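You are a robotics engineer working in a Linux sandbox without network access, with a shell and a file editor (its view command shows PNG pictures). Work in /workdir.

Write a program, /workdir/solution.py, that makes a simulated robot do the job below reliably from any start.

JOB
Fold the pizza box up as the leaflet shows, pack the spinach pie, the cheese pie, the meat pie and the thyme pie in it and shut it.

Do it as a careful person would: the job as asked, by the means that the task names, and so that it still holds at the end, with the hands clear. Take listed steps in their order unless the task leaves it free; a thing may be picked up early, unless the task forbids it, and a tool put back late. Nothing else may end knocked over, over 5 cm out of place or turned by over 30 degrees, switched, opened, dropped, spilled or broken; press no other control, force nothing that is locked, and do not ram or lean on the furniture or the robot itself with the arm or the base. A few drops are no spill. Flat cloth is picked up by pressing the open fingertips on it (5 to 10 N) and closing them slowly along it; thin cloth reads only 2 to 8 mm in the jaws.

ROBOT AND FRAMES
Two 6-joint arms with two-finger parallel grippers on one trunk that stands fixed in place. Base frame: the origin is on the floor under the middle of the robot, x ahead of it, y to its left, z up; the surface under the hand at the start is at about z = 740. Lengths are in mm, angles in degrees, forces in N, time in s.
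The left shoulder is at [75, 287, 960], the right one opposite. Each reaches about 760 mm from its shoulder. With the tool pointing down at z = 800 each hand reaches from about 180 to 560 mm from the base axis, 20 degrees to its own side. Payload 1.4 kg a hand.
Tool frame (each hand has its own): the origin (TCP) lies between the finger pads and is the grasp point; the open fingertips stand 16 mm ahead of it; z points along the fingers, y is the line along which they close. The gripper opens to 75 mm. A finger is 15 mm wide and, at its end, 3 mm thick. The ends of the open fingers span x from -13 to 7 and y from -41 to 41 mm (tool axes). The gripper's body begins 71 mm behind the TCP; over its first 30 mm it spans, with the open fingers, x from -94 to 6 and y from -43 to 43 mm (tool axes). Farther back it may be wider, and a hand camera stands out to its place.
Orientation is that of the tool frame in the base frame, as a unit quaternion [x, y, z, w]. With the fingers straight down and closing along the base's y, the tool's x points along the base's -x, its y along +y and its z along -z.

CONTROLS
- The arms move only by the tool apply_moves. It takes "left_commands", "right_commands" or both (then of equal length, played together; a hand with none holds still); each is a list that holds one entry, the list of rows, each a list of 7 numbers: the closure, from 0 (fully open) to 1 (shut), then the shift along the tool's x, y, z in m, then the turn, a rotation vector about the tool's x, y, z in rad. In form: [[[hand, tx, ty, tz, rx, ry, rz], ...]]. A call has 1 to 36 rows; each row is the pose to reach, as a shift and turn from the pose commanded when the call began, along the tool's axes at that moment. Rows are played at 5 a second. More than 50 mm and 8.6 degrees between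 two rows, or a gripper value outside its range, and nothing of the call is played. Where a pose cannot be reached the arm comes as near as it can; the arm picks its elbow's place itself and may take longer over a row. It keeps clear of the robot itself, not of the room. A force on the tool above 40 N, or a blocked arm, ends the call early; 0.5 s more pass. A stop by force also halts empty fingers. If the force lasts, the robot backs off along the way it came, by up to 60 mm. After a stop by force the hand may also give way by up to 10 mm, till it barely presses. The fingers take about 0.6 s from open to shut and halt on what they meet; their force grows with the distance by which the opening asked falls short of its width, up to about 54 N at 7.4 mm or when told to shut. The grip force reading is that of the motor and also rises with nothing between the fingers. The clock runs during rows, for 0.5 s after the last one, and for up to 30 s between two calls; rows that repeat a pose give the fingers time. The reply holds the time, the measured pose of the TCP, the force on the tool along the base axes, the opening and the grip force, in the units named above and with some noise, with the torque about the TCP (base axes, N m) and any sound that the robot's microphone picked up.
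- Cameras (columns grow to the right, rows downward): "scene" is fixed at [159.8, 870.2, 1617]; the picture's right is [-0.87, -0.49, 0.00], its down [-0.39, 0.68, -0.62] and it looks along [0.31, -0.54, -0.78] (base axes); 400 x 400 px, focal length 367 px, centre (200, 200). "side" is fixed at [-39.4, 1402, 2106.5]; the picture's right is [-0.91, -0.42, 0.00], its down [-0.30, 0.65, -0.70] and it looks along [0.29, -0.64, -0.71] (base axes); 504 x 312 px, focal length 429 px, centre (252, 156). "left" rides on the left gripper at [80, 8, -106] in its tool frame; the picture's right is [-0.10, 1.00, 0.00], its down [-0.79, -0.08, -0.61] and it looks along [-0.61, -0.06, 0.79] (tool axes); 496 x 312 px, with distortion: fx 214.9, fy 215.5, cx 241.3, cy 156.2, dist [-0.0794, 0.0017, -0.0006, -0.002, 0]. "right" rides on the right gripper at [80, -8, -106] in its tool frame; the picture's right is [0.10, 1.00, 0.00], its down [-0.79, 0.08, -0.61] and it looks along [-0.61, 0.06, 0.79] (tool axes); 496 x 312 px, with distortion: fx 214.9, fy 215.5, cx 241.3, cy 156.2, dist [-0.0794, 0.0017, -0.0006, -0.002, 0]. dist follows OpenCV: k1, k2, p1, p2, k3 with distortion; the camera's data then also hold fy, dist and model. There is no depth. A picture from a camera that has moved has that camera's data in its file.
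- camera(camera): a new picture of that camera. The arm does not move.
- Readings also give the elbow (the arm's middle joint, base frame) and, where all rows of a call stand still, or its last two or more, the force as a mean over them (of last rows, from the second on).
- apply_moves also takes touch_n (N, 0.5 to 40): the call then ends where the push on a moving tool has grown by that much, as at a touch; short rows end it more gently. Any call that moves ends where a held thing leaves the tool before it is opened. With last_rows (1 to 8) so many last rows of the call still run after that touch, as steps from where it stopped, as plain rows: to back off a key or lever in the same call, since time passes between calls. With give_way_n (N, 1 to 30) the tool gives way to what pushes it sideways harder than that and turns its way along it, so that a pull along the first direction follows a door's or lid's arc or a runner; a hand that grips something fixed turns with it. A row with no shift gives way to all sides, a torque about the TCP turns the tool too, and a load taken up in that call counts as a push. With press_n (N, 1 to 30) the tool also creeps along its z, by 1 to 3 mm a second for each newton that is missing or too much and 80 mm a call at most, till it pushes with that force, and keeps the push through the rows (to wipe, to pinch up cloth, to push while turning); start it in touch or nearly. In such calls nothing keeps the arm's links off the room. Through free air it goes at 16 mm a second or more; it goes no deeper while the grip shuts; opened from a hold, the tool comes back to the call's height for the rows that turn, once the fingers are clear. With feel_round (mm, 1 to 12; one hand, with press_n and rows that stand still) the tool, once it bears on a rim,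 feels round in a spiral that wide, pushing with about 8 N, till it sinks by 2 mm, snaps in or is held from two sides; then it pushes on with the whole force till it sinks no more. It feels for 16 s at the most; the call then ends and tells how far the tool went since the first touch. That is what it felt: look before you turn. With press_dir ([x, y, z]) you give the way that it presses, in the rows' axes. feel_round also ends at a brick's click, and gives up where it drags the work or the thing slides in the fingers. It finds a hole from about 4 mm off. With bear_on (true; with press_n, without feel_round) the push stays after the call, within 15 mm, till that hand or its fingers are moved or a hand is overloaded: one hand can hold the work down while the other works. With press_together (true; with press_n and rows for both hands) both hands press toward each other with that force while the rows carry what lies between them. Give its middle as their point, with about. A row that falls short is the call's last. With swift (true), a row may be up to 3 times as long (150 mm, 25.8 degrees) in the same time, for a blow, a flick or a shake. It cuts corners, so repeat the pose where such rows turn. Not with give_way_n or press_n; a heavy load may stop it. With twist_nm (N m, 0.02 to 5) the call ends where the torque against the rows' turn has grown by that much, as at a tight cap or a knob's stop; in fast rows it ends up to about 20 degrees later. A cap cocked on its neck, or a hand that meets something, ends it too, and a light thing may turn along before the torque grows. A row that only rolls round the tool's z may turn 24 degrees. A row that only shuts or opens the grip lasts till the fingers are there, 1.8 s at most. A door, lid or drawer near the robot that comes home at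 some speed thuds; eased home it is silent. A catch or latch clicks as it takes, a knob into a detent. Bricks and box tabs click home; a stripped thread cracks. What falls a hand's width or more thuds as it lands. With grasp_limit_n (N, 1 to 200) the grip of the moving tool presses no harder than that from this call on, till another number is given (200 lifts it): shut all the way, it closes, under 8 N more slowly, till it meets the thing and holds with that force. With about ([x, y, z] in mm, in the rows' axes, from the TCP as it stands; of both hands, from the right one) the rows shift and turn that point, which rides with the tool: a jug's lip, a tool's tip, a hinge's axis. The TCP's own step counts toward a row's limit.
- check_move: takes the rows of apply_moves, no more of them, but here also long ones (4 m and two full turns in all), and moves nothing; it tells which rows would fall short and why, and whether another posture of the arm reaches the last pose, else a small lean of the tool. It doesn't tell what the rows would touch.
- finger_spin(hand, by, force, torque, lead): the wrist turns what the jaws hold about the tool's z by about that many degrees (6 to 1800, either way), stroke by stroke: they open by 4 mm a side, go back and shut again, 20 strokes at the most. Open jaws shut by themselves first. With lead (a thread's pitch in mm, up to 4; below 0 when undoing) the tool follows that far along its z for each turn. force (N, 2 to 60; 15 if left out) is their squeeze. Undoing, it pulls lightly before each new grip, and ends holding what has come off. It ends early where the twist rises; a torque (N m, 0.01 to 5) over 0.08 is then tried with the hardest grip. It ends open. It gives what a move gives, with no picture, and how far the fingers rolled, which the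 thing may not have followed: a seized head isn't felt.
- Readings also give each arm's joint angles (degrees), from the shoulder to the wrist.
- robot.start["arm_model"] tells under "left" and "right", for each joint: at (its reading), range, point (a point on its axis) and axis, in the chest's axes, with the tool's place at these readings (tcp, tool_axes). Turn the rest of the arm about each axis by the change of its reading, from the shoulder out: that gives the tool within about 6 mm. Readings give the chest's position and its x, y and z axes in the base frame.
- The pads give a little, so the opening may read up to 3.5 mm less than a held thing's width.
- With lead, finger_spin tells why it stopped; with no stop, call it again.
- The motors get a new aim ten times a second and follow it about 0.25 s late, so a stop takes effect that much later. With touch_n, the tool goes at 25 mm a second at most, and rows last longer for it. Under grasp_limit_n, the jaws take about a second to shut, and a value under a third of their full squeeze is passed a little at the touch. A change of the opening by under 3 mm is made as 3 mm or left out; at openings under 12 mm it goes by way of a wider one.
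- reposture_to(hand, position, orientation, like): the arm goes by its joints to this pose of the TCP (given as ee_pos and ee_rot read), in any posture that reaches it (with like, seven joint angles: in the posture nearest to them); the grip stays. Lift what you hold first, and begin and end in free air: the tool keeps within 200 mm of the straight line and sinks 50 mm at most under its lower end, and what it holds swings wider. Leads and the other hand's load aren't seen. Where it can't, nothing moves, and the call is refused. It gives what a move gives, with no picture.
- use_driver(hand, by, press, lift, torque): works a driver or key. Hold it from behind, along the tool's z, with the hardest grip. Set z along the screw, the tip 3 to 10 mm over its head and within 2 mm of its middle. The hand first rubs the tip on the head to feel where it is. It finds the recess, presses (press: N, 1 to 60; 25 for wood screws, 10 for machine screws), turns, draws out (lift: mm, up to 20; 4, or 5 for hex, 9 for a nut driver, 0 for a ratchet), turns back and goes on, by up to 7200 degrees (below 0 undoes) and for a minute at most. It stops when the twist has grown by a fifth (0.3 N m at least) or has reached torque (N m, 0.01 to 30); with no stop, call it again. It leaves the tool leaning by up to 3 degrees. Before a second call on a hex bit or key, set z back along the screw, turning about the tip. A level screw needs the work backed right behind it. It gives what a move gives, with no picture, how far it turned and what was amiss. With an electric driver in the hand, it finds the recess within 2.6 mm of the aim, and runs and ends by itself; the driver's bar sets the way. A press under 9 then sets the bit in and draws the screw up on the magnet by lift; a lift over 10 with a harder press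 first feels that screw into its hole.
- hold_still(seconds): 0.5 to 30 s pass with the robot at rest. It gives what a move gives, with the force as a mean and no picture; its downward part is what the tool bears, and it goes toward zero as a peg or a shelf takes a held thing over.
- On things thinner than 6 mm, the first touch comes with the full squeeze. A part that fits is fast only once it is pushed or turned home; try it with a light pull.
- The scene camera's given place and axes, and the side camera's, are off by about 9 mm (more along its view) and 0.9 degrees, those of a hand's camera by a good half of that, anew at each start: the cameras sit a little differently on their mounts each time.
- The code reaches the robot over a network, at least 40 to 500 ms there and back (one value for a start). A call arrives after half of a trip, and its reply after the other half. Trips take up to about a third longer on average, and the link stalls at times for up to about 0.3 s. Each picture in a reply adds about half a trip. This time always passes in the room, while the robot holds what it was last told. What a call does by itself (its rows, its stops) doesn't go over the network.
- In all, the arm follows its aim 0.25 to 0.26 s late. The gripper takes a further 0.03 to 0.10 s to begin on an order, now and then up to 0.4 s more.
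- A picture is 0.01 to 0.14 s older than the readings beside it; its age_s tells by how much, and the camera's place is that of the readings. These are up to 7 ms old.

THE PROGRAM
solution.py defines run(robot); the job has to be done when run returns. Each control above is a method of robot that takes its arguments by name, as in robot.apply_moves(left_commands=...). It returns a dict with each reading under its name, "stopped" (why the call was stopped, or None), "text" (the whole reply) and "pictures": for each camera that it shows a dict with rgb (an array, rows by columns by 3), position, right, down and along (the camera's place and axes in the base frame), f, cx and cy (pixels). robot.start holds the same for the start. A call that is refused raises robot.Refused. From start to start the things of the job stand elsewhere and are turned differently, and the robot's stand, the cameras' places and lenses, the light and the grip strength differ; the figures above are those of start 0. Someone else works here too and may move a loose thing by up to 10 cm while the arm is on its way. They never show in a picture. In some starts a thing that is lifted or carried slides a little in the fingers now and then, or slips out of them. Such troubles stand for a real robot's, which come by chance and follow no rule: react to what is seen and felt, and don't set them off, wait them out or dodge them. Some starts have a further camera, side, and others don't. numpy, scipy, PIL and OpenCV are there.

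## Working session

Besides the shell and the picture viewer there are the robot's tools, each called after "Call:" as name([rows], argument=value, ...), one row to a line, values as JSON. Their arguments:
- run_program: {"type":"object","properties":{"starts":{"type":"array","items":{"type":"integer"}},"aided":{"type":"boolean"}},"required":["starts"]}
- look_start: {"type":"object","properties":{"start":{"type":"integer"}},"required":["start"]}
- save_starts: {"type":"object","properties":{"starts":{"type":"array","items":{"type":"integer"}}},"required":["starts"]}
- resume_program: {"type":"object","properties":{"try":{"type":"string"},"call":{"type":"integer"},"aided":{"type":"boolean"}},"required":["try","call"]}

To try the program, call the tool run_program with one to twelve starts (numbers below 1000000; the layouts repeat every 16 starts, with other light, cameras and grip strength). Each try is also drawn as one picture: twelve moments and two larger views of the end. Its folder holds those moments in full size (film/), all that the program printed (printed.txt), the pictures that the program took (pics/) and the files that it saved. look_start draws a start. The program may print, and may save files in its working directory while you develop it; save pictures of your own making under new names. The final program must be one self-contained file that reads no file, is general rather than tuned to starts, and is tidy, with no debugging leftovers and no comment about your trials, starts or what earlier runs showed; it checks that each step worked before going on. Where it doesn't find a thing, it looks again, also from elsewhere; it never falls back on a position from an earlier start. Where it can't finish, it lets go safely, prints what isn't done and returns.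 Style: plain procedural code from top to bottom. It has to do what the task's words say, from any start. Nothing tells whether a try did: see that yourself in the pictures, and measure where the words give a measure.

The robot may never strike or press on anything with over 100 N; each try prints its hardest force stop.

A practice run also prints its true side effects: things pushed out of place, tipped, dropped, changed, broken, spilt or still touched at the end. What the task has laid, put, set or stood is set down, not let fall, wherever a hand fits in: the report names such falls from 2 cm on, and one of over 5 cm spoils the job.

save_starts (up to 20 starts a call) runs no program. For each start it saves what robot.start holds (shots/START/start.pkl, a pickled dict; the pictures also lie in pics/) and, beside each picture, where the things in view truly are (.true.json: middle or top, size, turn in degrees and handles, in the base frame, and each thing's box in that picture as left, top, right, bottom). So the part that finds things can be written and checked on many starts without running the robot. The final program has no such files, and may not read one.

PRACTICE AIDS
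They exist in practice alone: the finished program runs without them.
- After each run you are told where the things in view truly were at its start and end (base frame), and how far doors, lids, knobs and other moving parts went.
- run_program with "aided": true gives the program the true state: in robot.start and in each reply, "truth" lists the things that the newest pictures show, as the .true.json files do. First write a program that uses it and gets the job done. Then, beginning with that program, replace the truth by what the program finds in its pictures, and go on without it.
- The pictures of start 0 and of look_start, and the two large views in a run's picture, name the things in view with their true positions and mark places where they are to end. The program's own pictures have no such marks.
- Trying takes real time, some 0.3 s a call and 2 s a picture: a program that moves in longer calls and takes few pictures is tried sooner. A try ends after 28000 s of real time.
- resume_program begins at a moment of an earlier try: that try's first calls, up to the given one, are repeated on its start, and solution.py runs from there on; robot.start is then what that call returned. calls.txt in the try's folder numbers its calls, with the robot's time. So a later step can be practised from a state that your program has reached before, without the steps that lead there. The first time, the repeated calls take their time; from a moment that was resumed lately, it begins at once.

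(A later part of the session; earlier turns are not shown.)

View /workdir/v/all_scene.png

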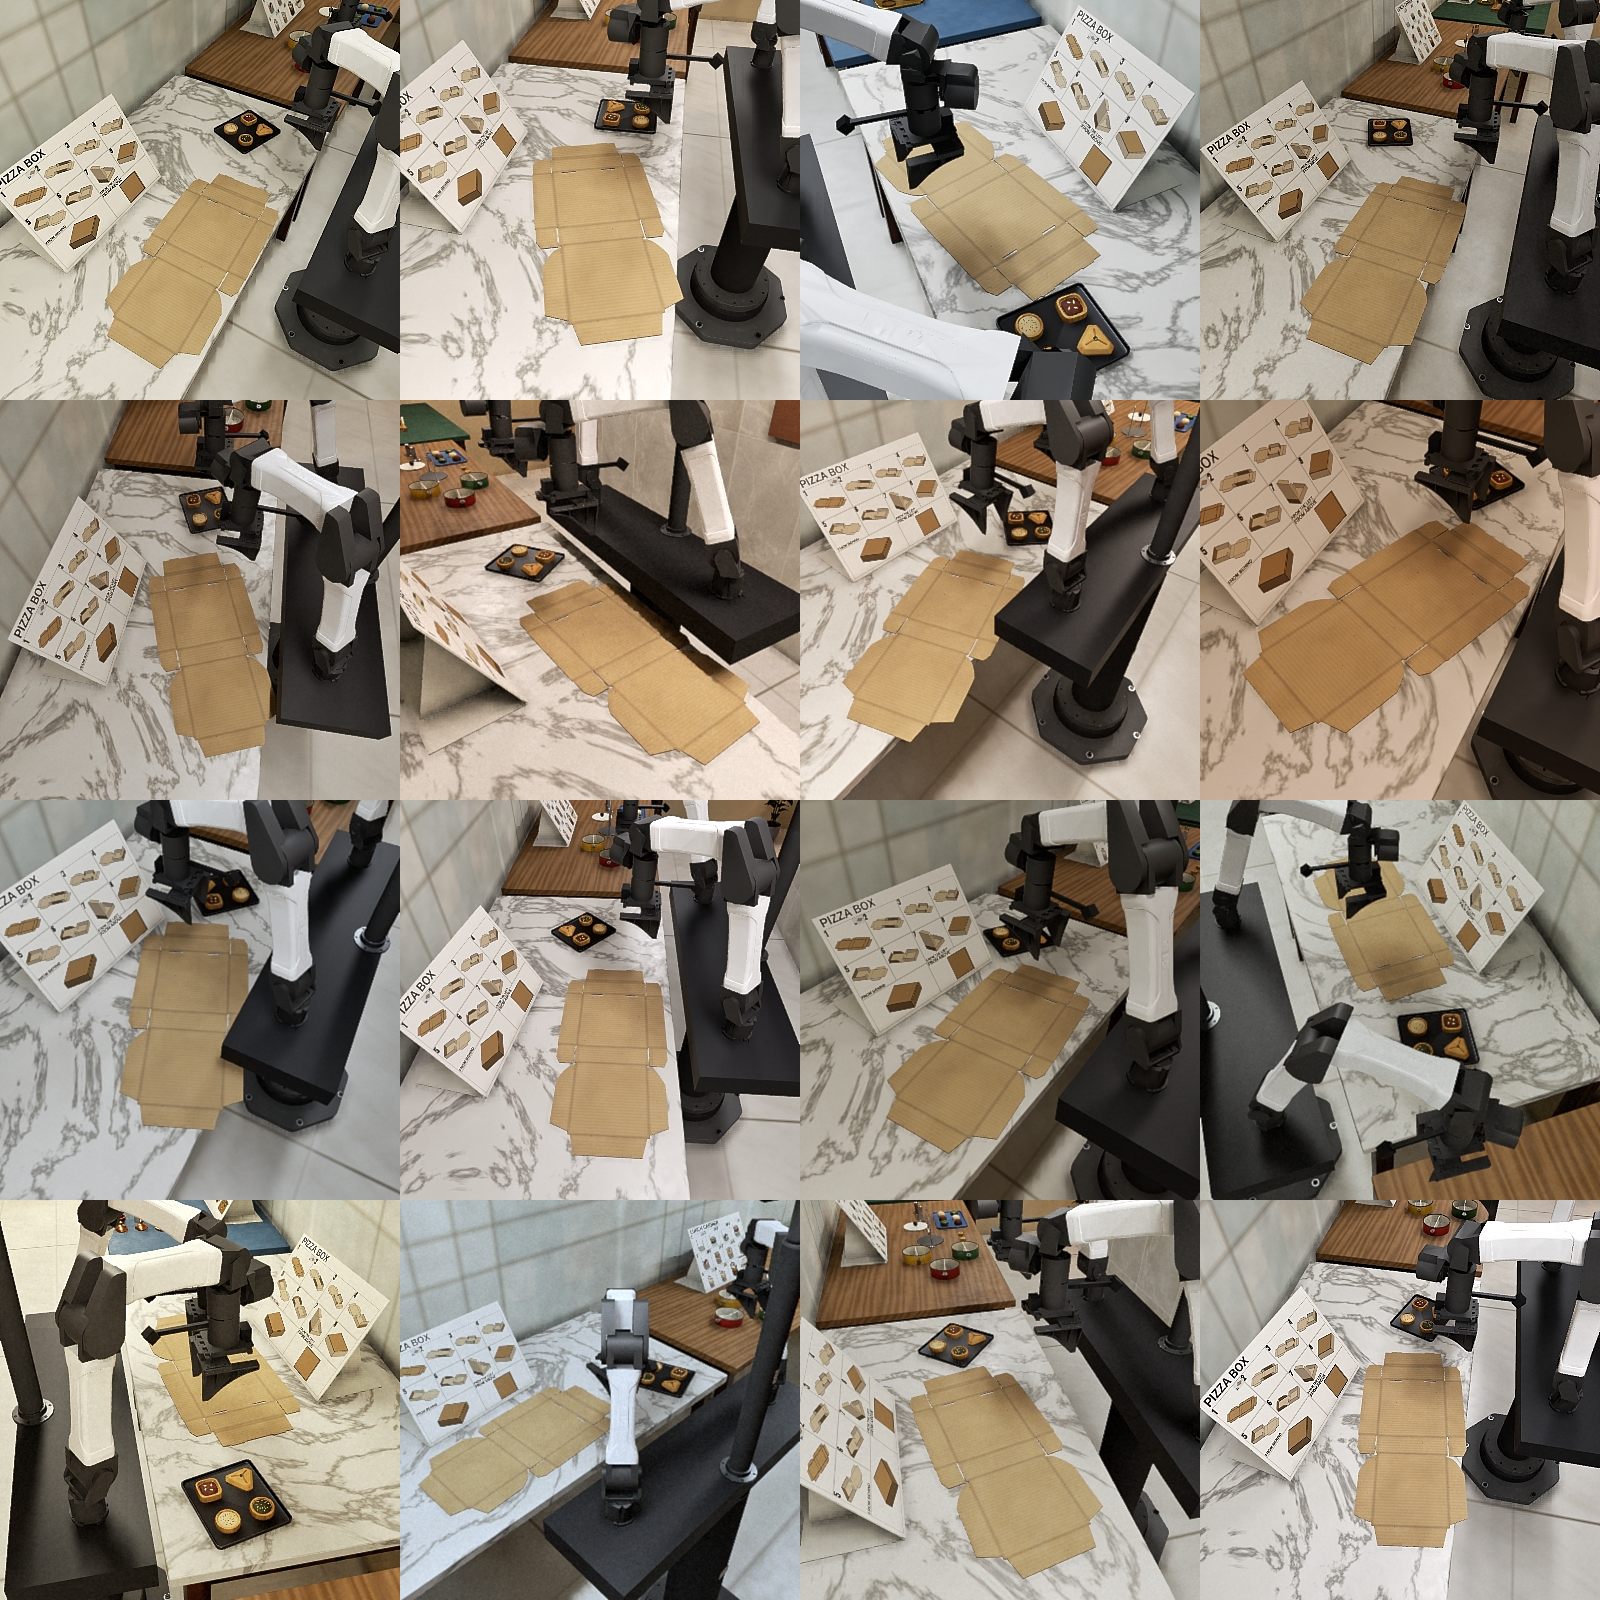

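View /workdir/v/s0_scene.png

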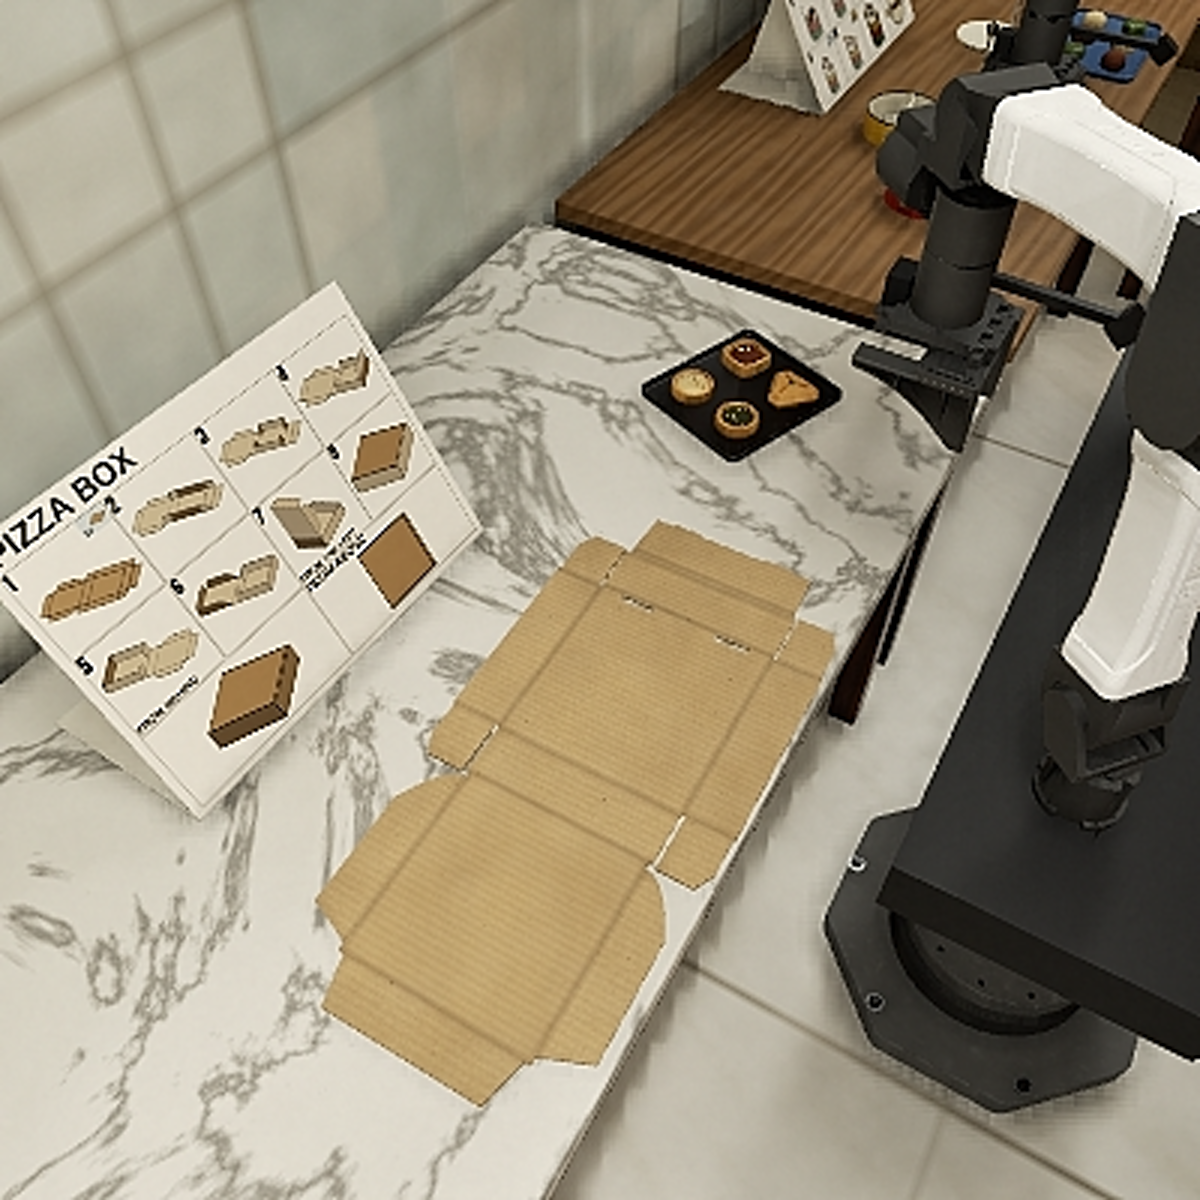

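View /workdir/v/s0_left.png

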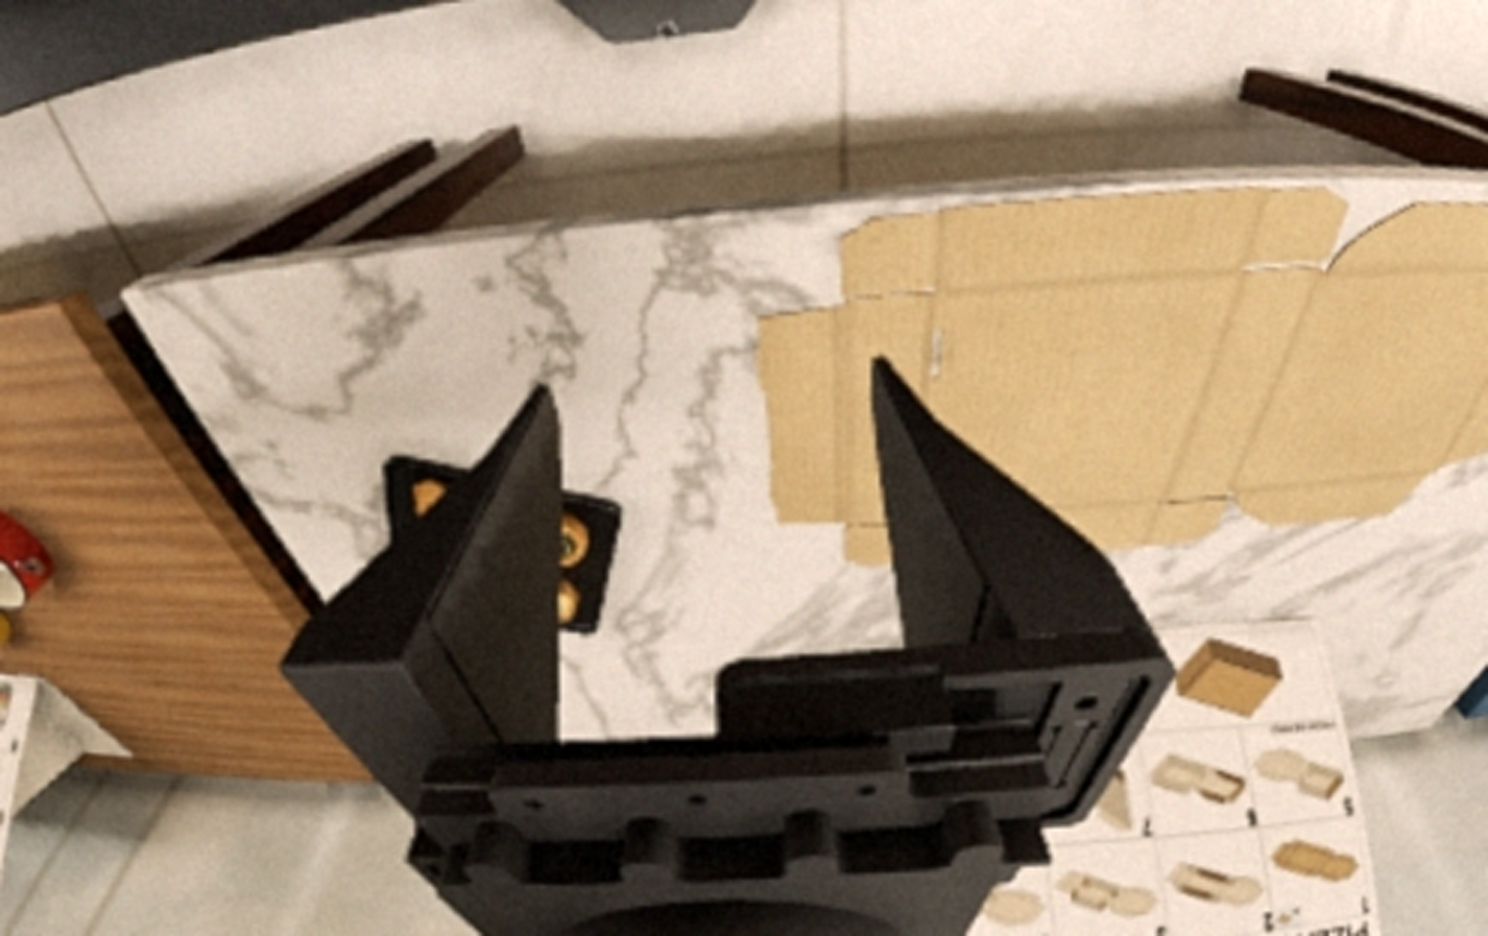

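```bash
cd /workdir; python3 -c "
import json,glob
allnames={}
for i in range(16):
    th={}
    for f in glob.glob(f'shots/{i}/pics/*.true.json'):
        for t in json.load(open(f))['things']: th[t['name']]=t
    b=th['pizza box']
    print(i,'box',b['centre'],b['size'],b['yaw'],' inside',th['pizza box inside']['size'])
    for n in th:
        if 'pie' in n: print('     ',n,th[n]['centre'],th[n]['size'],th[n]['yaw'],th[n]['foot_top_z'])
    for n in th: allnames.setdefault(n,[]).append((i,th[n]))
print()
for n,v in allnames.items(): print(n,[a for a,b in v], {k:x for k,x in v[0][1].items() if k not in('name','box')})
"
```

```text
0 box [440.0, 317.0, 741.0] [193.0, 203.0, 3.0] 1.0  inside [166.0, 166.0]
      spinach pie [497.0, -156.0, 754.0] [67.0, 58.0, 20.0] -17.0 [744.0, 763.0]
      cheese pie [600.0, -104.0, 753.0] [52.0, 52.0, 18.0] 155.0 [744.0, 761.0]
      meat pie [568.0, -188.0, 753.0] [52.0, 52.0, 18.0] -26.0 [744.0, 762.0]
      thyme pie [527.0, -76.0, 753.0] [52.0, 52.0, 18.0] -13.0 [744.0, 761.0]
1 box [502.0, 288.0, 741.0] [193.0, 203.0, 3.0] 18.0  inside [166.0, 166.0]
      spinach pie [506.0, -128.0, 754.0] [67.0, 58.0, 20.0] 96.0 [744.0, 763.0]
      cheese pie [418.0, -53.0, 753.0] [52.0, 52.0, 18.0] -92.0 [744.0, 761.0]
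      meat pie [508.0, -49.0, 753.0] [52.0, 52.0, 18.0] 87.0 [744.0, 762.0]
      thyme pie [421.0, -130.0, 753.0] [52.0, 52.0, 18.0] 100.0 [744.0, 761.0]
2 box [499.0, 130.0, 741.0] [193.0, 203.0, 3.0] 15.0  inside [166.0, 166.0]
      spinach pie [522.0, -225.0, 754.0] [67.0, 58.0, 20.0] 98.0 [744.0, 763.0]
      cheese pie [433.0, -152.0, 753.0] [52.0, 52.0, 18.0] -90.0 [744.0, 761.0]
      meat pie [523.0, -146.0, 753.0] [52.0, 52.0, 18.0] 89.0 [744.0, 762.0]
      thyme pie [438.0, -230.0, 753.0] [52.0, 52.0, 18.0] 102.0 [744.0, 761.0]
3 box [456.0, 164.0, 741.0] [193.0, 203.0, 3.0] -1.0  inside [166.0, 166.0]
      spinach pie [664.0, -340.0, 754.0] [67.0, 58.0, 20.0] 28.0 [744.0, 763.0]
      cheese pie [701.0, -231.0, 753.0] [52.0, 52.0, 18.0] -160.0 [744.0, 761.0]
      meat pie [738.0, -313.0, 753.0] [52.0, 52.0, 18.0] 19.0 [744.0, 762.0]
      thyme pie [630.0, -262.0, 753.0] [52.0, 52.0, 18.0] 32.0 [744.0, 761.0]
4 box [386.0, 135.0, 741.0] [193.0, 203.0, 3.0] 20.0  inside [166.0, 166.0]
      spinach pie [414.0, -330.0, 754.0] [67.0, 58.0, 20.0] 28.0 [744.0, 763.0]
      cheese pie [451.0, -221.0, 753.0] [52.0, 52.0, 18.0] -160.0 [744.0, 761.0]
      meat pie [487.0, -303.0, 753.0] [52.0, 52.0, 18.0] 19.0 [744.0, 762.0]
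      thyme pie [380.0, -252.0, 753.0] [52.0, 52.0, 18.0] 32.0 [744.0, 761.0]
5 box [290.0, 152.0, 741.0] [193.0, 203.0, 3.0] 6.0  inside [166.0, 166.0]
      spinach pie [331.0, -185.0, 754.0] [67.0, 58.0, 20.0] -139.0 [744.0, 763.0]
      cheese pie [319.0, -300.0, 753.0] [52.0, 52.0, 18.0] 33.0 [744.0, 761.0]
      meat pie [265.0, -228.0, 753.0] [52.0, 52.0, 18.0] -148.0 [744.0, 762.0]
      thyme pie [382.0, -253.0, 753.0] [52.0, 52.0, 18.0] -135.0 [744.0, 761.0]
6 box [338.0, 367.0, 741.0] [193.0, 203.0, 3.0] 17.0  inside [166.0, 166.0]
      spinach pie [380.0, -98.0, 754.0] [67.0, 58.0, 20.0] 47.0 [744.0, 763.0]
      cheese pie [380.0, 18.0, 753.0] [52.0, 52.0, 18.0] -141.0 [744.0, 761.0]
      meat pie [441.0, -48.0, 753.0] [52.0, 52.0, 18.0] 38.0 [744.0, 762.0]
      thyme pie [323.0, -35.0, 753.0] [52.0, 52.0, 18.0] 51.0 [744.0, 761.0]
7 box [378.0, 158.0, 741.0] [193.0, 203.0, 3.0] -20.0  inside [166.0, 166.0]
      spinach pie [419.0, -172.0, 754.0] [67.0, 58.0, 20.0] -114.0 [744.0, 763.0]
      cheese pie [457.0, -281.0, 753.0] [52.0, 52.0, 18.0] 58.0 [744.0, 761.0]
      meat pie [377.0, -238.0, 753.0] [52.0, 52.0, 18.0] -123.0 [744.0, 762.0]
      thyme pie [494.0, -212.0, 753.0] [52.0, 52.0, 18.0] -110.0 [744.0, 761.0]
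8 box [335.0, 235.0, 741.0] [193.0, 203.0, 3.0] 23.0  inside [166.0, 166.0]
      spinach pie [466.0, -114.0, 754.0] [67.0, 58.0, 20.0] 140.0 [744.0, 763.0]
      cheese pie [351.0, -122.0, 753.0] [52.0, 52.0, 18.0] -48.0 [744.0, 761.0]
      meat pie [413.0, -57.0, 753.0] [52.0, 52.0, 18.0] 131.0 [744.0, 762.0]
      thyme pie [407.0, -176.0, 753.0] [52.0, 52.0, 18.0] 144.0 [744.0, 761.0]
9 box [359.0, 180.0, 741.0] [193.0, 203.0, 3.0] 1.0  inside [166.0, 166.0]
      spinach pie [542.0, -238.0, 754.0] [67.0, 58.0, 20.0] 141.0 [744.0, 763.0]
      cheese pie [427.0, -247.0, 753.0] [52.0, 52.0, 18.0] -47.0 [744.0, 761.0]
      meat pie [489.0, -181.0, 753.0] [52.0, 52.0, 18.0] 132.0 [744.0, 762.0]
      thyme pie [484.0, -300.0, 753.0] [52.0, 52.0, 18.0] 145.0 [744.0, 761.0]
10 box [417.0, 198.0, 741.0] [193.0, 203.0, 3.0] 7.0  inside [166.0, 166.0]
      spinach pie [574.0, -129.0, 754.0] [67.0, 58.0, 20.0] -25.0 [744.0, 763.0]
      cheese pie [683.0, -93.0, 753.0] [52.0, 52.0, 18.0] 147.0 [744.0, 761.0]
      meat pie [640.0, -171.0, 753.0] [52.0, 52.0, 18.0] -34.0 [744.0, 762.0]
      thyme pie [615.0, -55.0, 753.0] [52.0, 52.0, 18.0] -21.0 [744.0, 761.0]
11 box [491.0, 208.0, 741.0] [193.0, 203.0, 3.0] 3.0  inside [166.0, 166.0]
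      spinach pie [532.0, -212.0, 754.0] [67.0, 58.0, 20.0] 84.0 [744.0, 763.0]
      cheese pie [462.0, -120.0, 753.0] [52.0, 52.0, 18.0] -104.0 [744.0, 761.0]
      meat pie [551.0, -135.0, 753.0] [52.0, 52.0, 18.0] 75.0 [744.0, 762.0]
      thyme pie [449.0, -197.0, 753.0] [52.0, 52.0, 18.0] 88.0 [744.0, 761.0]
12 box [424.0, 150.0, 741.0] [193.0, 203.0, 3.0] 8.0  inside [166.0, 166.0]
      spinach pie [377.0, -192.0, 754.0] [67.0, 58.0, 20.0] -163.0 [744.0, 763.0]
      cheese pie [320.0, -292.0, 753.0] [52.0, 52.0, 18.0] 9.0 [744.0, 761.0]
      meat pie [300.0, -205.0, 753.0] [52.0, 52.0, 18.0] -172.0 [744.0, 762.0]
      thyme pie [396.0, -275.0, 753.0] [52.0, 52.0, 18.0] -159.0 [744.0, 761.0]
13 box [506.0, 153.0, 741.0] [193.0, 203.0, 3.0] 3.0  inside [166.0, 166.0]
      spinach pie [376.0, -278.0, 754.0] [67.0, 58.0, 20.0] -66.0 [744.0, 763.0]
      cheese pie [482.0, -323.0, 753.0] [52.0, 52.0, 18.0] 106.0 [744.0, 761.0]
      meat pie [398.0, -353.0, 753.0] [52.0, 52.0, 18.0] -75.0 [744.0, 762.0]
      thyme pie [456.0, -249.0, 753.0] [52.0, 52.0, 18.0] -62.0 [744.0, 761.0]
14 box [477.0, 48.0, 741.0] [193.0, 203.0, 3.0] 11.0  inside [166.0, 166.0]
      spinach pie [433.0, -307.0, 754.0] [67.0, 58.0, 20.0] -36.0 [744.0, 763.0]
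      cheese pie [547.0, -293.0, 753.0] [52.0, 52.0, 18.0] 136.0 [744.0, 761.0]
      meat pie [489.0, -361.0, 753.0] [52.0, 52.0, 18.0] -45.0 [744.0, 762.0]
      thyme pie [488.0, -242.0, 753.0] [52.0, 52.0, 18.0] -32.0 [744.0, 761.0]
15 box [445.0, 303.0, 741.0] [193.0, 203.0, 3.0] 9.0  inside [166.0, 166.0]
      spinach pie [423.0, -107.0, 754.0] [67.0, 58.0, 20.0] -16.0 [744.0, 763.0]
      cheese pie [525.0, -54.0, 753.0] [52.0, 52.0, 18.0] 156.0 [744.0, 761.0]
      meat pie [495.0, -139.0, 753.0] [52.0, 52.0, 18.0] -25.0 [744.0, 762.0]
      thyme pie [452.0, -28.0, 753.0] [52.0, 52.0, 18.0] -12.0 [744.0, 761.0]

pizza box [0, 1, 2, 3, 4, 5, 6, 7, 8, 9, 10, 11, 12, 13, 14, 15] {'centre': [440.0, 317.0, 741.0], 'size': [193.0, 203.0, 3.0], 'yaw': 1.0, 'tilt': 0, 'foot_top_z': [740.0, 743.0]}
spinach pie [0, 1, 2, 3, 4, 5, 6, 7, 8, 9, 10, 11, 12, 13, 14, 15] {'centre': [497.0, -156.0, 754.0], 'size': [67.0, 58.0, 20.0], 'yaw': -17.0, 'tilt': 0, 'foot_top_z': [744.0, 763.0]}
pizza box inside [0, 1, 2, 3, 4, 5, 6, 7, 8, 9, 10, 11, 12, 13, 14, 15] {'top': [440.0, 318.0, 743.0], 'size': [166.0, 166.0], 'yaw': 1.0}
cheese pie [0, 1, 2, 3, 4, 5, 6, 7, 8, 9, 10, 11, 12, 13, 14, 15] {'centre': [600.0, -104.0, 753.0], 'size': [52.0, 52.0, 18.0], 'yaw': 155.0, 'tilt': 0, 'foot_top_z': [744.0, 761.0]}
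meat pie [0, 1, 2, 3, 4, 5, 6, 7, 8, 9, 10, 11, 12, 13, 14, 15] {'centre': [568.0, -188.0, 753.0], 'size': [52.0, 52.0, 18.0], 'yaw': -26.0, 'tilt': 0, 'foot_top_z': [744.0, 762.0]}
thyme pie [0, 1, 2, 3, 4, 5, 6, 7, 8, 9, 10, 11, 12, 13, 14, 15] {'centre': [527.0, -76.0, 753.0], 'size': [52.0, 52.0, 18.0], 'yaw': -13.0, 'tilt': 0, 'foot_top_z': [744.0, 761.0]}
pizza box left front ear [0, 1, 2, 3, 4, 5, 6, 7, 8, 9, 10, 11, 12, 13, 14, 15] {'centre': [319.0, 187.0, 741.0], 'handles': [[330.0, 165.0, 741.0]], 'moves': 'turns', 'axis': [-1.0, -0.02, 0.0], 'pivot': [318.0, 216.0, 741.0], 'now': -0.0, 'shut_open': [90.0, 0.0]}
red tin [0, 3, 9, 10, 11] {'centre': [510.0, -680.0, 760.0], 'size': [169.0, 121.0, 40.0], 'yaw': -96.0, 'tilt': 0, 'foot_top_z': [740.0, 780.0]}
pizza box inner wall [0, 1, 2, 3, 4, 5, 6, 7, 8, 9, 10, 11, 12, 13, 14, 15] {'centre': [443.0, 129.0, 741.0], 'handles': [[443.0, 111.0, 741.0]], 'moves': 'turns', 'axis': [-1.0, -0.02, 0.0], 'pivot': [443.0, 155.0, 741.0], 'now': 0.0, 'shut_open': [90.0, 0.0]}
pizza box wall top [0, 1, 2, 3, 4, 5, 6, 7, 8, 9, 10, 11, 12, 13, 14, 15] {'centre': [443.0, 159.0, 741.0], 'moves': 'turns', 'axis': [-1.0, -0.02, 0.0], 'pivot': [443.0, 162.0, 741.0], 'now': -0.0, 'shut_open': [90.0, 0.0]}
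pizza box front wall [0, 1, 2, 3, 4, 5, 6, 7, 8, 9, 10, 11, 12, 13, 14, 15] {'centre': [442.0, 188.0, 741.0], 'moves': 'turns', 'axis': [-1.0, -0.02, 0.0], 'pivot': [442.0, 215.0, 741.0], 'now': -0.0, 'shut_open': [90.0, 0.0]}
pizza box left side [0, 1, 2, 3, 4, 5, 6, 7, 8, 9, 10, 11, 12, 13, 14, 15] {'centre': [317.0, 315.0, 741.0], 'moves': 'turns', 'axis': [-0.02, 1.0, 0.0], 'pivot': [344.0, 315.0, 741.0], 'now': 0.0, 'shut_open': [90.0, 0.0]}
green tin [0] {'centre': [400.0, -850.0, 760.0], 'size': [169.0, 121.0, 40.0], 'yaw': -87.0, 'tilt': 0, 'foot_top_z': [740.0, 780.0]}
pizza box right front ear [0, 3, 4, 5, 6, 7, 8, 9, 10, 11, 12, 13, 15] {'centre': [565.0, 191.0, 741.0], 'handles': [[561.0, 169.0, 741.0]], 'moves': 'turns', 'axis': [-1.0, -0.02, 0.0], 'pivot': [565.0, 221.0, 741.0], 'now': -0.0, 'shut_open': [90.0, 0.0]}
pizza box left back ear [0, 1, 2, 3, 4, 5, 6, 7, 8, 9, 10, 11, 12, 13, 14, 15] {'centre': [315.0, 442.0, 741.0], 'handles': [[325.0, 465.0, 741.0]], 'moves': 'turns', 'axis': [1.0, 0.02, 0.0], 'pivot': [315.0, 413.0, 741.0], 'now': 0.0, 'shut_open': [90.0, 0.0]}
pizza box back wall [1, 2, 3, 4, 5, 6, 7, 8, 9, 10, 11, 12, 13, 14, 15] {'centre': [462.0, 409.0, 741.0], 'moves': 'turns', 'axis': [0.95, 0.31, 0.0], 'pivot': [470.0, 384.0, 741.0], 'now': -0.0, 'shut_open': [90.0, 0.0]}
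pizza box left lid wing [1, 2, 13, 14, 15] {'centre': [315.0, 494.0, 741.0], 'handles': [[296.0, 501.0, 741.0]], 'moves': 'turns', 'axis': [-0.31, 0.95, 0.0], 'pivot': [336.0, 497.0, 741.0], 'now': 0.0, 'shut_open': [90.0, 0.0]}
small baking tin [1, 4, 5, 6, 12, 13, 14] {'centre': [464.0, -90.0, 746.0], 'size': [170.0, 190.0, 12.0], 'yaw': 92.0, 'tilt': 0, 'foot_top_z': [740.0, 752.0]}
pizza box right side [1, 2, 3, 4, 5, 6, 7, 8, 9, 10, 11, 12, 15] {'centre': [619.0, 326.0, 741.0], 'moves': 'turns', 'axis': [0.31, -0.95, 0.0], 'pivot': [594.0, 318.0, 741.0], 'now': 0.0, 'shut_open': [90.0, 0.0]}
pizza box lid [2, 14] {'centre': [433.0, 373.0, 741.0], 'moves': 'turns', 'axis': [0.96, 0.26, 0.0], 'pivot': [459.0, 279.0, 741.0], 'now': 0.0, 'shut_open': [90.0, 0.0]}
pizza box right back ear [7, 8] {'centre': [537.0, 237.0, 741.0], 'handles': [[540.0, 259.0, 741.0]], 'moves': 'turns', 'axis': [0.94, -0.34, 0.0], 'pivot': [527.0, 209.0, 741.0], 'now': 0.0, 'shut_open': [90.0, 0.0]}
```

```bash
cd /workdir; cat > lib0.py <<'EOF'
import numpy as np, pickle, json, glob
from scipy.spatial.transform import Rotation as Rot
def load(i):
    return pickle.load(open(f'/workdir/shots/{i}/start.pkl','rb'))
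def truth(i):
    th={}
    for f in glob.glob(f'/workdir/shots/{i}/pics/*.true.json'):
        for t in json.load(open(f))['things']: th[t['name']]=t
    return th
def ray(p,u,v):
    return p['along']+p['right']*(u-p['cx'])/p['f']+p['down']*(v-p['cy'])/p['f']
def hit(p,u,v,z):
    d=ray(p,u,v); return p['position']+d*(z-p['position'][2])/d[2]
EOF
python3 -c "
from lib0 import *
s=load(0);p=s['pictures']['scene']
a=hit(p,480/3,535/3,740);b=hit(p,200/3,818/3,740);print(a,b,np.linalg.norm(a-b))
d=ray(p,333/3,281/3)
e=(b-a)/np.linalg.norm(b-a)
t=(a-p['position'])@e/(d@e);print(p['position']+t*d)
for i in range(16):
    m=load(i)['arm_model']; print(m['left']['range'],m['left']['point'][0],m['right']['point'][0])
"
```

```text
[658.75345198 249.63291806 740.        ] [688.90974505 650.36094673 740.        ] 401.86111403287845
[ 801.82868372  238.86596813 1003.01232817]
[[-148.0, 173.0], [-88.0, 118.0], [0.0, 0.0], [2.0, 175.0], [-88.0, 88.0], [2.0, 178.0], [-118.0, 118.0]] [60.0, 300.0, -40.9] [60.0, -300.0, -40.9]
[[-148.0, 173.0], [-88.0, 118.0], [0.0, 0.0], [2.0, 175.0], [-88.0, 88.0], [2.0, 178.0], [-118.0, 118.0]] [60.0, 300.0, -40.9] [60.0, -300.0, -40.9]
[[-148.0, 173.0], [-88.0, 118.0], [0.0, 0.0], [2.0, 175.0], [-88.0, 88.0], [2.0, 178.0], [-118.0, 118.0]] [60.0, 300.0, -40.9] [60.0, -300.0, -40.9]
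[[-148.0, 173.0], [-88.0, 118.0], [0.0, 0.0], [2.0, 175.0], [-88.0, 88.0], [2.0, 178.0], [-118.0, 118.0]] [60.0, 300.0, -40.9] [60.0, -300.0, -40.9]
[[-148.0, 173.0], [-88.0, 118.0], [0.0, 0.0], [2.0, 175.0], [-88.0, 88.0], [2.0, 178.0], [-118.0, 118.0]] [60.0, 300.0, -40.9] [60.0, -300.0, -40.9]
[[-148.0, 173.0], [-88.0, 118.0], [0.0, 0.0], [2.0, 175.0], [-88.0, 88.0], [2.0, 178.0], [-118.0, 118.0]] [60.0, 300.0, -40.9] [60.0, -300.0, -40.9]
[[-148.0, 173.0], [-88.0, 118.0], [0.0, 0.0], [2.0, 175.0], [-88.0, 88.0], [2.0, 178.0], [-118.0, 118.0]] [60.0, 300.0, -40.9] [60.0, -300.0, -40.9]
[[-148.0, 173.0], [-88.0, 118.0], [0.0, 0.0], [2.0, 175.0], [-88.0, 88.0], [2.0, 178.0], [-118.0, 118.0]] [60.0, 300.0, -40.9] [60.0, -300.0, -40.9]
[[-148.0, 173.0], [-88.0, 118.0], [0.0, 0.0], [2.0, 175.0], [-88.0, 88.0], [2.0, 178.0], [-118.0, 118.0]] [60.0, 300.0, -40.9] [60.0, -300.0, -40.9]
[[-148.0, 173.0], [-88.0, 118.0], [0.0, 0.0], [2.0, 175.0], [-88.0, 88.0], [2.0, 178.0], [-118.0, 118.0]] [60.0, 300.0, -40.9] [60.0, -300.0, -40.9]
[[-148.0, 173.0], [-88.0, 118.0], [0.0, 0.0], [2.0, 175.0], [-88.0, 88.0], [2.0, 178.0], [-118.0, 118.0]] [60.0, 300.0, -40.9] [60.0, -300.0, -40.9]
[[-148.0, 173.0], [-88.0, 118.0], [0.0, 0.0], [2.0, 175.0], [-88.0, 88.0], [2.0, 178.0], [-118.0, 118.0]] [60.0, 300.0, -40.9] [60.0, -300.0, -40.9]
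[[-148.0, 173.0], [-88.0, 118.0], [0.0, 0.0], [2.0, 175.0], [-88.0, 88.0], [2.0, 178.0], [-118.0, 118.0]] [60.0, 300.0, -40.9] [60.0, -300.0, -40.9]
[[-148.0, 173.0], [-88.0, 118.0], [0.0, 0.0], [2.0, 175.0], [-88.0, 88.0], [2.0, 178.0], [-118.0, 118.0]] [60.0, 300.0, -40.9] [60.0, -300.0, -40.9]
[[-148.0, 173.0], [-88.0, 118.0], [0.0, 0.0], [2.0, 175.0], [-88.0, 88.0], [2.0, 178.0], [-118.0, 118.0]] [60.0, 300.0, -40.9] [60.0, -300.0, -40.9]
[[-148.0, 173.0], [-88.0, 118.0], [0.0, 0.0], [2.0, 175.0], [-88.0, 88.0], [2.0, 178.0], [-118.0, 118.0]] [60.0, 300.0, -40.9] [60.0, -300.0, -40.9]
```

```bash
cd /workdir; cat > kin.py <<'EOF'
import numpy as np, pickle
from scipy.spatial.transform import Rotation as Rot
S0=pickle.load(open('/workdir/shots/0/start.pkl','rb'))
IDX=[0,1,3,4,5,6]
def rv(a,th):
    x,y,z=a; c,s=np.cos(th),np.sin(th); C=1-c
    return np.array([[c+x*x*C,x*y*C-z*s,x*z*C+y*s],[y*x*C+z*s,c+y*y*C,y*z*C-x*s],[z*x*C-y*s,z*y*C+x*s,c+z*z*C]])
class Arm:
    def __init__(s,hand,start=S0):
        m=start['arm_model'][hand]; s.hand=hand
        s.q0=np.array(m['at'])[IDX]; s.rng=np.array(m['range'])[IDX]
        c=np.array([0,0,960.])
        s.pt=np.array(m['point'])[IDX]+c; s.ax=np.array(m['axis'])[IDX]; s.ax/=np.linalg.norm(s.ax,axis=1)[:,None]
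        s.tcp=np.array(m['tcp'])+c; s.R0=Rot.from_matrix(np.array(m['tool_axes']).T).as_matrix()
    def fk(s,q,full=False):
        R=np.eye(3);t=np.zeros(3);P=[];A=[]
        for i in range(6):
            P.append(R@s.pt[i]+t);A.append(R@s.ax[i])
            Ri=rv(s.ax[i],np.radians(q[i]-s.q0[i]))
            t=t+R@(s.pt[i]-Ri@s.pt[i]);R=R@Ri
        p=R@s.tcp+t;Rt=R@s.R0
        return (p,Rt,np.array(P),np.array(A)) if full else (p,Rt)
    def jac(s,q):
        p,R,P,A=s.fk(q,True)
        return np.vstack([np.cross(A,p-P).T,A.T])
    def ik(s,p,R,q=None,n=60,clip=True):
        q=np.array(s.q0 if q is None else q,float)
        for k in range(n):
            pp,RR,P,A=s.fk(q,True)
            e=np.r_[p-pp,200*Rot.from_matrix(R@RR.T).as_rotvec()]
            if np.linalg.norm(e)<0.05:break
            J=np.vstack([np.cross(A,pp-P).T,200*A.T])
            dq=np.linalg.solve(J.T@J+25*np.eye(6),J.T@e)
            dq*=min(1,0.4/np.abs(dq).max())
            q=q+np.degrees(dq)
            if clip:q=np.clip(q,s.rng[:,0],s.rng[:,1])
        return q,np.linalg.norm(e)
if __name__=='__main__':
    for h in('left','right'):
        a=Arm(h)
        for i in range(1,5):
            s=pickle.load(open(f'/workdir/shots/{i}/start.pkl','rb'))
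            p,R=a.fk(np.array(s[h+'_joint angles'])[IDX]); print(p-s[h+'_ee_pos'],np.degrees(Rot.from_matrix(R@Rot.from_quat(s[h+'_ee_rot']).as_matrix().T).as_rotvec()))
        p,R,P,A=a.fk([0,0,90,0,90,0],True);print(np.round(p),np.round(R,2),np.round(P,1),np.round(A,3))
EOF
python3 kin.py
cat > solution.py <<'EOF'
import numpy as np
from scipy.spatial.transform import Rotation as Rot
def run(robot):
    s=robot.start
    cmd={h:(np.array(s[h+'_ee_pos']),Rot.from_quat(s[h+'_ee_rot'])) for h in('left','right')}
    def move(h,p,R,g):
        p0,R0=cmd[h]; d=R0.inv().apply(p-p0); r=(R0.inv()*R).as_rotvec()
        n=int(max(np.linalg.norm(d)/35,np.degrees(np.linalg.norm(r))/6))+1
        rows=[[g,*(d*k/n/1000),*(r*k/n)] for k in range(1,n+1)]
        rows+=[rows[-1]]*2
        o=robot.apply_moves(**{h+'_commands':[rows]})
        cmd[h]=(p,R)
        print('cmd',np.round(p,1),np.round(R.as_quat(),3)); print(o['text'],list(o['pictures']))
        return o
    c=np.array([745,445,871.]); n=np.array([-0.876,0.066,0.477]); e=np.array([0.075,0.997,0]); up=np.cross(e,n)
    if up[2]<0: up=-up
    z=-n*np.cos(0.27)-up*np.sin(0.27); y=e; x=np.cross(y,z)
    R=Rot.from_matrix(np.array([x,y,z]).T)
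    for (a,b,D) in [(0,40,330),(140,75,170),(45,75,170),(-50,75,170),(-145,75,170),(-145,0,170),(-50,0,170),(45,0,170),(140,0,170),(100,-50,200),(-100,-50,200)]:
        cam=c+a*e+b*up+n*D
        p=cam-R.apply([80,8,-106])
        move('left',p,R,0)
        robot.camera(camera='left')
EOF
```

```text
[0.30842918 0.1440546  0.29561972] [ 0.0238141  -0.11376069  0.00572696]
[-0.03432101  0.17006683  0.2121641 ] [-0.01979096 -0.01778532  0.01978924]
[-0.25338477 -0.17688647  0.13789866] [-0.0015392   0.0442227  -0.08099846]
[-0.06147209 -0.30606892 -0.0089278 ] [-0.0859466   0.06594531  0.02038335]
[ 565.  300. 1240.] [[ 0.  0.  1.]
 [ 0.  1. -0.]
 [-1.  0.  0.]] [[  60.   300.   919.1]
 [  80.   300.   960. ]
 [  80.   300.  1224. ]
 [ 325.   300.  1284. ]
 [ 399.1  300.  1323.6]
 [ 434.3  299.9 1284. ]] [[ 0.  0. -1.]
 [ 0.  1.  0.]
 [ 0.  1. -0.]
 [ 0.  1. -0.]
 [ 0. -0.  1.]
 [-1.  0. -0.]]
[ 0.24396082 -0.16460583  0.24765935] [-0.04690923 -0.03827655  0.03087944]
[ 0.13781034  0.05199394 -0.1305105 ] [0.01886324 0.09151989 0.13047152]
[-0.14360319 -0.05028978 -0.23895546] [ 0.02441534 -0.01757182  0.03119181]
[ 0.44580522 -0.06569982  0.42808728] [-0.09060308 -0.03163586  0.00477235]
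[ 565. -300. 1240.] [[ 0. -0.  1.]
 [ 0.  1.  0.]
 [-1.  0.  0.]] [[  60.  -300.   919.1]
 [  80.1 -300.   960. ]
 [  80.  -300.  1224. ]
 [ 325.  -299.9 1284. ]
 [ 399.  -300.  1323.4]
 [ 434.3 -300.  1284. ]] [[ 0.  0.  1.]
 [-0.  1.  0.]
 [-0.  1.  0.]
 [-0.  1.  0.]
 [ 0.  0. -1.]
 [ 1.  0.  0.]]
```

Call:
run_program(starts=[0], aided=true)

```text
start 0: the program ran to its end; ended at 30 s after 22 calls; force stops 0; side effects: none; picture: runs/002_start0/film.png
truly, at the start (base frame, mm): pizza box middle [440.0, 317.0, 741.0], turned 1.0 degrees; spinach pie middle [497.0, -156.0, 754.0], turned -17.0 degrees; pizza box inside top [440.0, 318.0, 743.0], turned 1.0 degrees; cheese pie middle [600.0, -104.0, 753.0], turned 155.0 degrees; meat pie middle [568.0, -188.0, 753.0], turned -26.0 degrees; thyme pie middle [527.0, -76.0, 753.0], turned -13.0 degrees; pizza box left front ear middle [319.0, 187.0, 741.0], turned to -0.0 degrees (shut 90.0, open 0.0); red tin middle [510.0, -680.0, 760.0], turned -96.0 degrees; pizza box inner wall middle [443.0, 129.0, 741.0], turned to 0.0 degrees (shut 90.0, open 0.0); pizza box wall top middle [443.0, 159.0, 741.0], turned to -0.0 degrees (shut 90.0, open 0.0); pizza box front wall middle [442.0, 188.0, 741.0], turned to -0.0 degrees (shut 90.0, open 0.0); pizza box left side middle [317.0, 315.0, 741.0], turned to 0.0 degrees (shut 90.0, open 0.0); green tin middle [400.0, -850.0, 760.0], turned -87.0 degrees; pizza box right front ear middle [565.0, 191.0, 741.0], turned to -0.0 degrees (shut 90.0, open 0.0); pizza box left back ear middle [315.0, 442.0, 741.0], turned to 0.0 degrees (shut 90.0, open 0.0)
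truly, at the end (base frame, mm): pizza box middle [440.0, 317.0, 741.0], turned 1.0 degrees; spinach pie middle [497.0, -156.0, 754.0], turned -17.0 degrees; pizza box inside top [440.0, 318.0, 743.0], turned 1.0 degrees; cheese pie middle [600.0, -104.0, 753.0], turned 155.0 degrees; meat pie middle [568.0, -188.0, 753.0], turned -26.0 degrees; thyme pie middle [527.0, -76.0, 753.0], turned -13.0 degrees; pizza box right front ear middle [565.0, 191.0, 741.0], turned to -0.0 degrees (shut 90.0, open 0.0); pizza box front wall middle [442.0, 188.0, 741.0], turned to -0.0 degrees (shut 90.0, open 0.0); pizza box wall top middle [443.0, 159.0, 741.0], turned to -0.0 degrees (shut 90.0, open 0.0); pizza box right side middle [563.0, 319.0, 741.0], turned to 0.0 degrees (shut 90.0, open 0.0); pizza box inner wall middle [443.0, 129.0, 741.0], turned to 0.0 degrees (shut 90.0, open 0.0); pizza box left front ear middle [319.0, 187.0, 741.0], turned to -0.0 degrees (shut 90.0, open 0.0); pizza box left side middle [317.0, 315.0, 741.0], turned to 0.0 degrees (shut 90.0, open 0.0); pizza box right back ear middle [561.0, 446.0, 741.0], turned to 0.0 degrees (shut 90.0, open 0.0); pizza box back wall middle [438.0, 445.0, 741.0], turned to -0.0 degrees (shut 90.0, open 0.0); red tin middle [510.0, -680.0, 760.0], turned -96.0 degrees
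truly, parts that move: pizza box left front ear turns from 90 (shut) to 0 (open) degrees: -0 at the start, -0 to -0 on the way, -0 at the end; pizza box inner wall turns from 90 (shut) to 0 (open) degrees: 0 at the start, 0 to 0 on the way, 0 at the end; pizza box wall top turns from 90 (shut) to 0 (open) degrees: -0 at the start, -0 to -0 on the way, -0 at the end; pizza box front wall turns from 90 (shut) to 0 (open) degrees: -0 at the start, -0 to -0 on the way, -0 at the end; pizza box left side turns from 90 (shut) to 0 (open) degrees: 0 at the start, 0 to 0 on the way, 0 at the end; pizza box right front ear turns from 90 (shut) to 0 (open) degrees: -0 at the start, -0 to -0 on the way, -0 at the end; pizza box left back ear turns from 90 (shut) to 0 (open) degrees: 0 at the start, 0 to 0 on the way, 0 at the end; pizza box right back ear turns from 90 (shut) to 0 (open) degrees: 0 at the start, 0 to 0 on the way, 0 at the end

left_mean force: [-1.9, -0.72, -0.66]
left_wrist_torque: [-0.03, 0.0, 0.0]
left_opening: 75.0
left_grip_force: 0.0
left_joint angles: [-21.1, 33.0, 0.0, 71.4, 32.1, 72.1, -18.1]
left_elbow: [213.0, 359.1, 1181.0]
right_ee_pos: [335.0, -514.7, 951.6]
right_ee_rot: [0.0, 1.0, -0.008, 0.001]
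right_wrist_force: [-1.0, -0.7, -0.1]
right_mean force: [0.23, 0.26, -0.4]
right_wrist_torque: [0.01, -0.03, 0.02]
right_opening: 75.0
right_grip_force: 0.0
right_joint angles: [-33.6, 24.6, 0.0, 81.0, 73.8, 90.7, -33.6]
right_elbow: [168.0, -372.0, 1200.2]
left joints allow a turn about the tool's z of: [100.0, -140.0]
chest position: [-0.0, -0.1, 959.9]
chest axes: [[1.0, 0.0, 0.0], [0.0, 1.0, 0.0], [0.0, 0.0, 1.0]] []
cmd [684.4 541.8 906.5] [ 0.035  0.92  -0.015  0.391]
time: 26.4
left_ee_pos: [533.2, 428.3, 945.4]
left_ee_rot: [0.036, 0.92, -0.016, 0.39]
left_wrist_force: [0.9, 0.9, 0.4]
left_mean force: [1.31, 1.01, -0.02]
left_wrist_torque: [-0.03, 0.03, 0.0]
left_opening: 75.0
left_grip_force: 0.0
left_joint angles: [-19.4, 20.5, 0.0, 97.3, 18.9, 72.9, -17.1]
left_elbow: [165.9, 336.9, 1207.2]
right_ee_pos: [335.0, -514.7, 951.6]
right_ee_rot: [0.0, 1.0, -0.008, 0.001]
right_wrist_force: [-0.6, -0.2, -0.1]
right_mean force: [0.3, -0.02, -0.37]
right_wrist_torque: [0.01, 0.02, -0.02]
right_opening: 75.0
right_grip_force: 0.1
right_joint angles: [-33.6, 24.6, 0.0, 81.0, 73.8, 90.7, -33.6]
right_elbow: [168.0, -372.0, 1200.2]
left joints allow a turn about the tool's z of: [100.0, -140.0]
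chest position: [-0.0, -0.1, 959.9]
chest axes: [[1.0, 0.0, 0.0], [0.0, 1.0, 0.0], [0.0, 0.0, 1.0]] []
cmd [669.4 342.4 906.5] [ 0.035  0.92  -0.015  0.391]
time: 29.5
left_ee_pos: [517.3, 227.5, 946.3]
left_ee_rot: [0.038, 0.92, -0.017, 0.389]
left_wrist_force: [-0.6, -0.1, 0.2]
left_mean force: [-0.54, 0.0, -0.31]
left_wrist_torque: [-0.02, -0.01, -0.02]
left_opening: 75.0
left_grip_force: 0.1
left_joint angles: [10.0, 13.1, 0.0, 107.3, 13.9, 93.8, 3.7]
left_elbow: [137.7, 285.9, 1216.9]
right_ee_pos: [335.0, -514.7, 951.6]
right_ee_rot: [0.0, 1.0, -0.008, 0.001]
right_wrist_force: [0.6, -0.1, 0.8]
right_mean force: [0.24, -0.25, 0.31]
right_wrist_torque: [0.02, 0.02, -0.01]
right_opening: 75.0
right_grip_force: 0.0
right_joint angles: [-33.6, 24.6, 0.0, 81.0, 73.8, 90.7, -33.6]
right_elbow: [168.0, -372.0, 1200.2]
left joints allow a turn about the tool's z of: [120.0, -110.0]
chest position: [-0.0, -0.1, 959.9]
chest axes: [[1.0, 0.0, 0.0], [0.0, 1.0, 0.0], [0.0, 0.0, 1.0]] []
```

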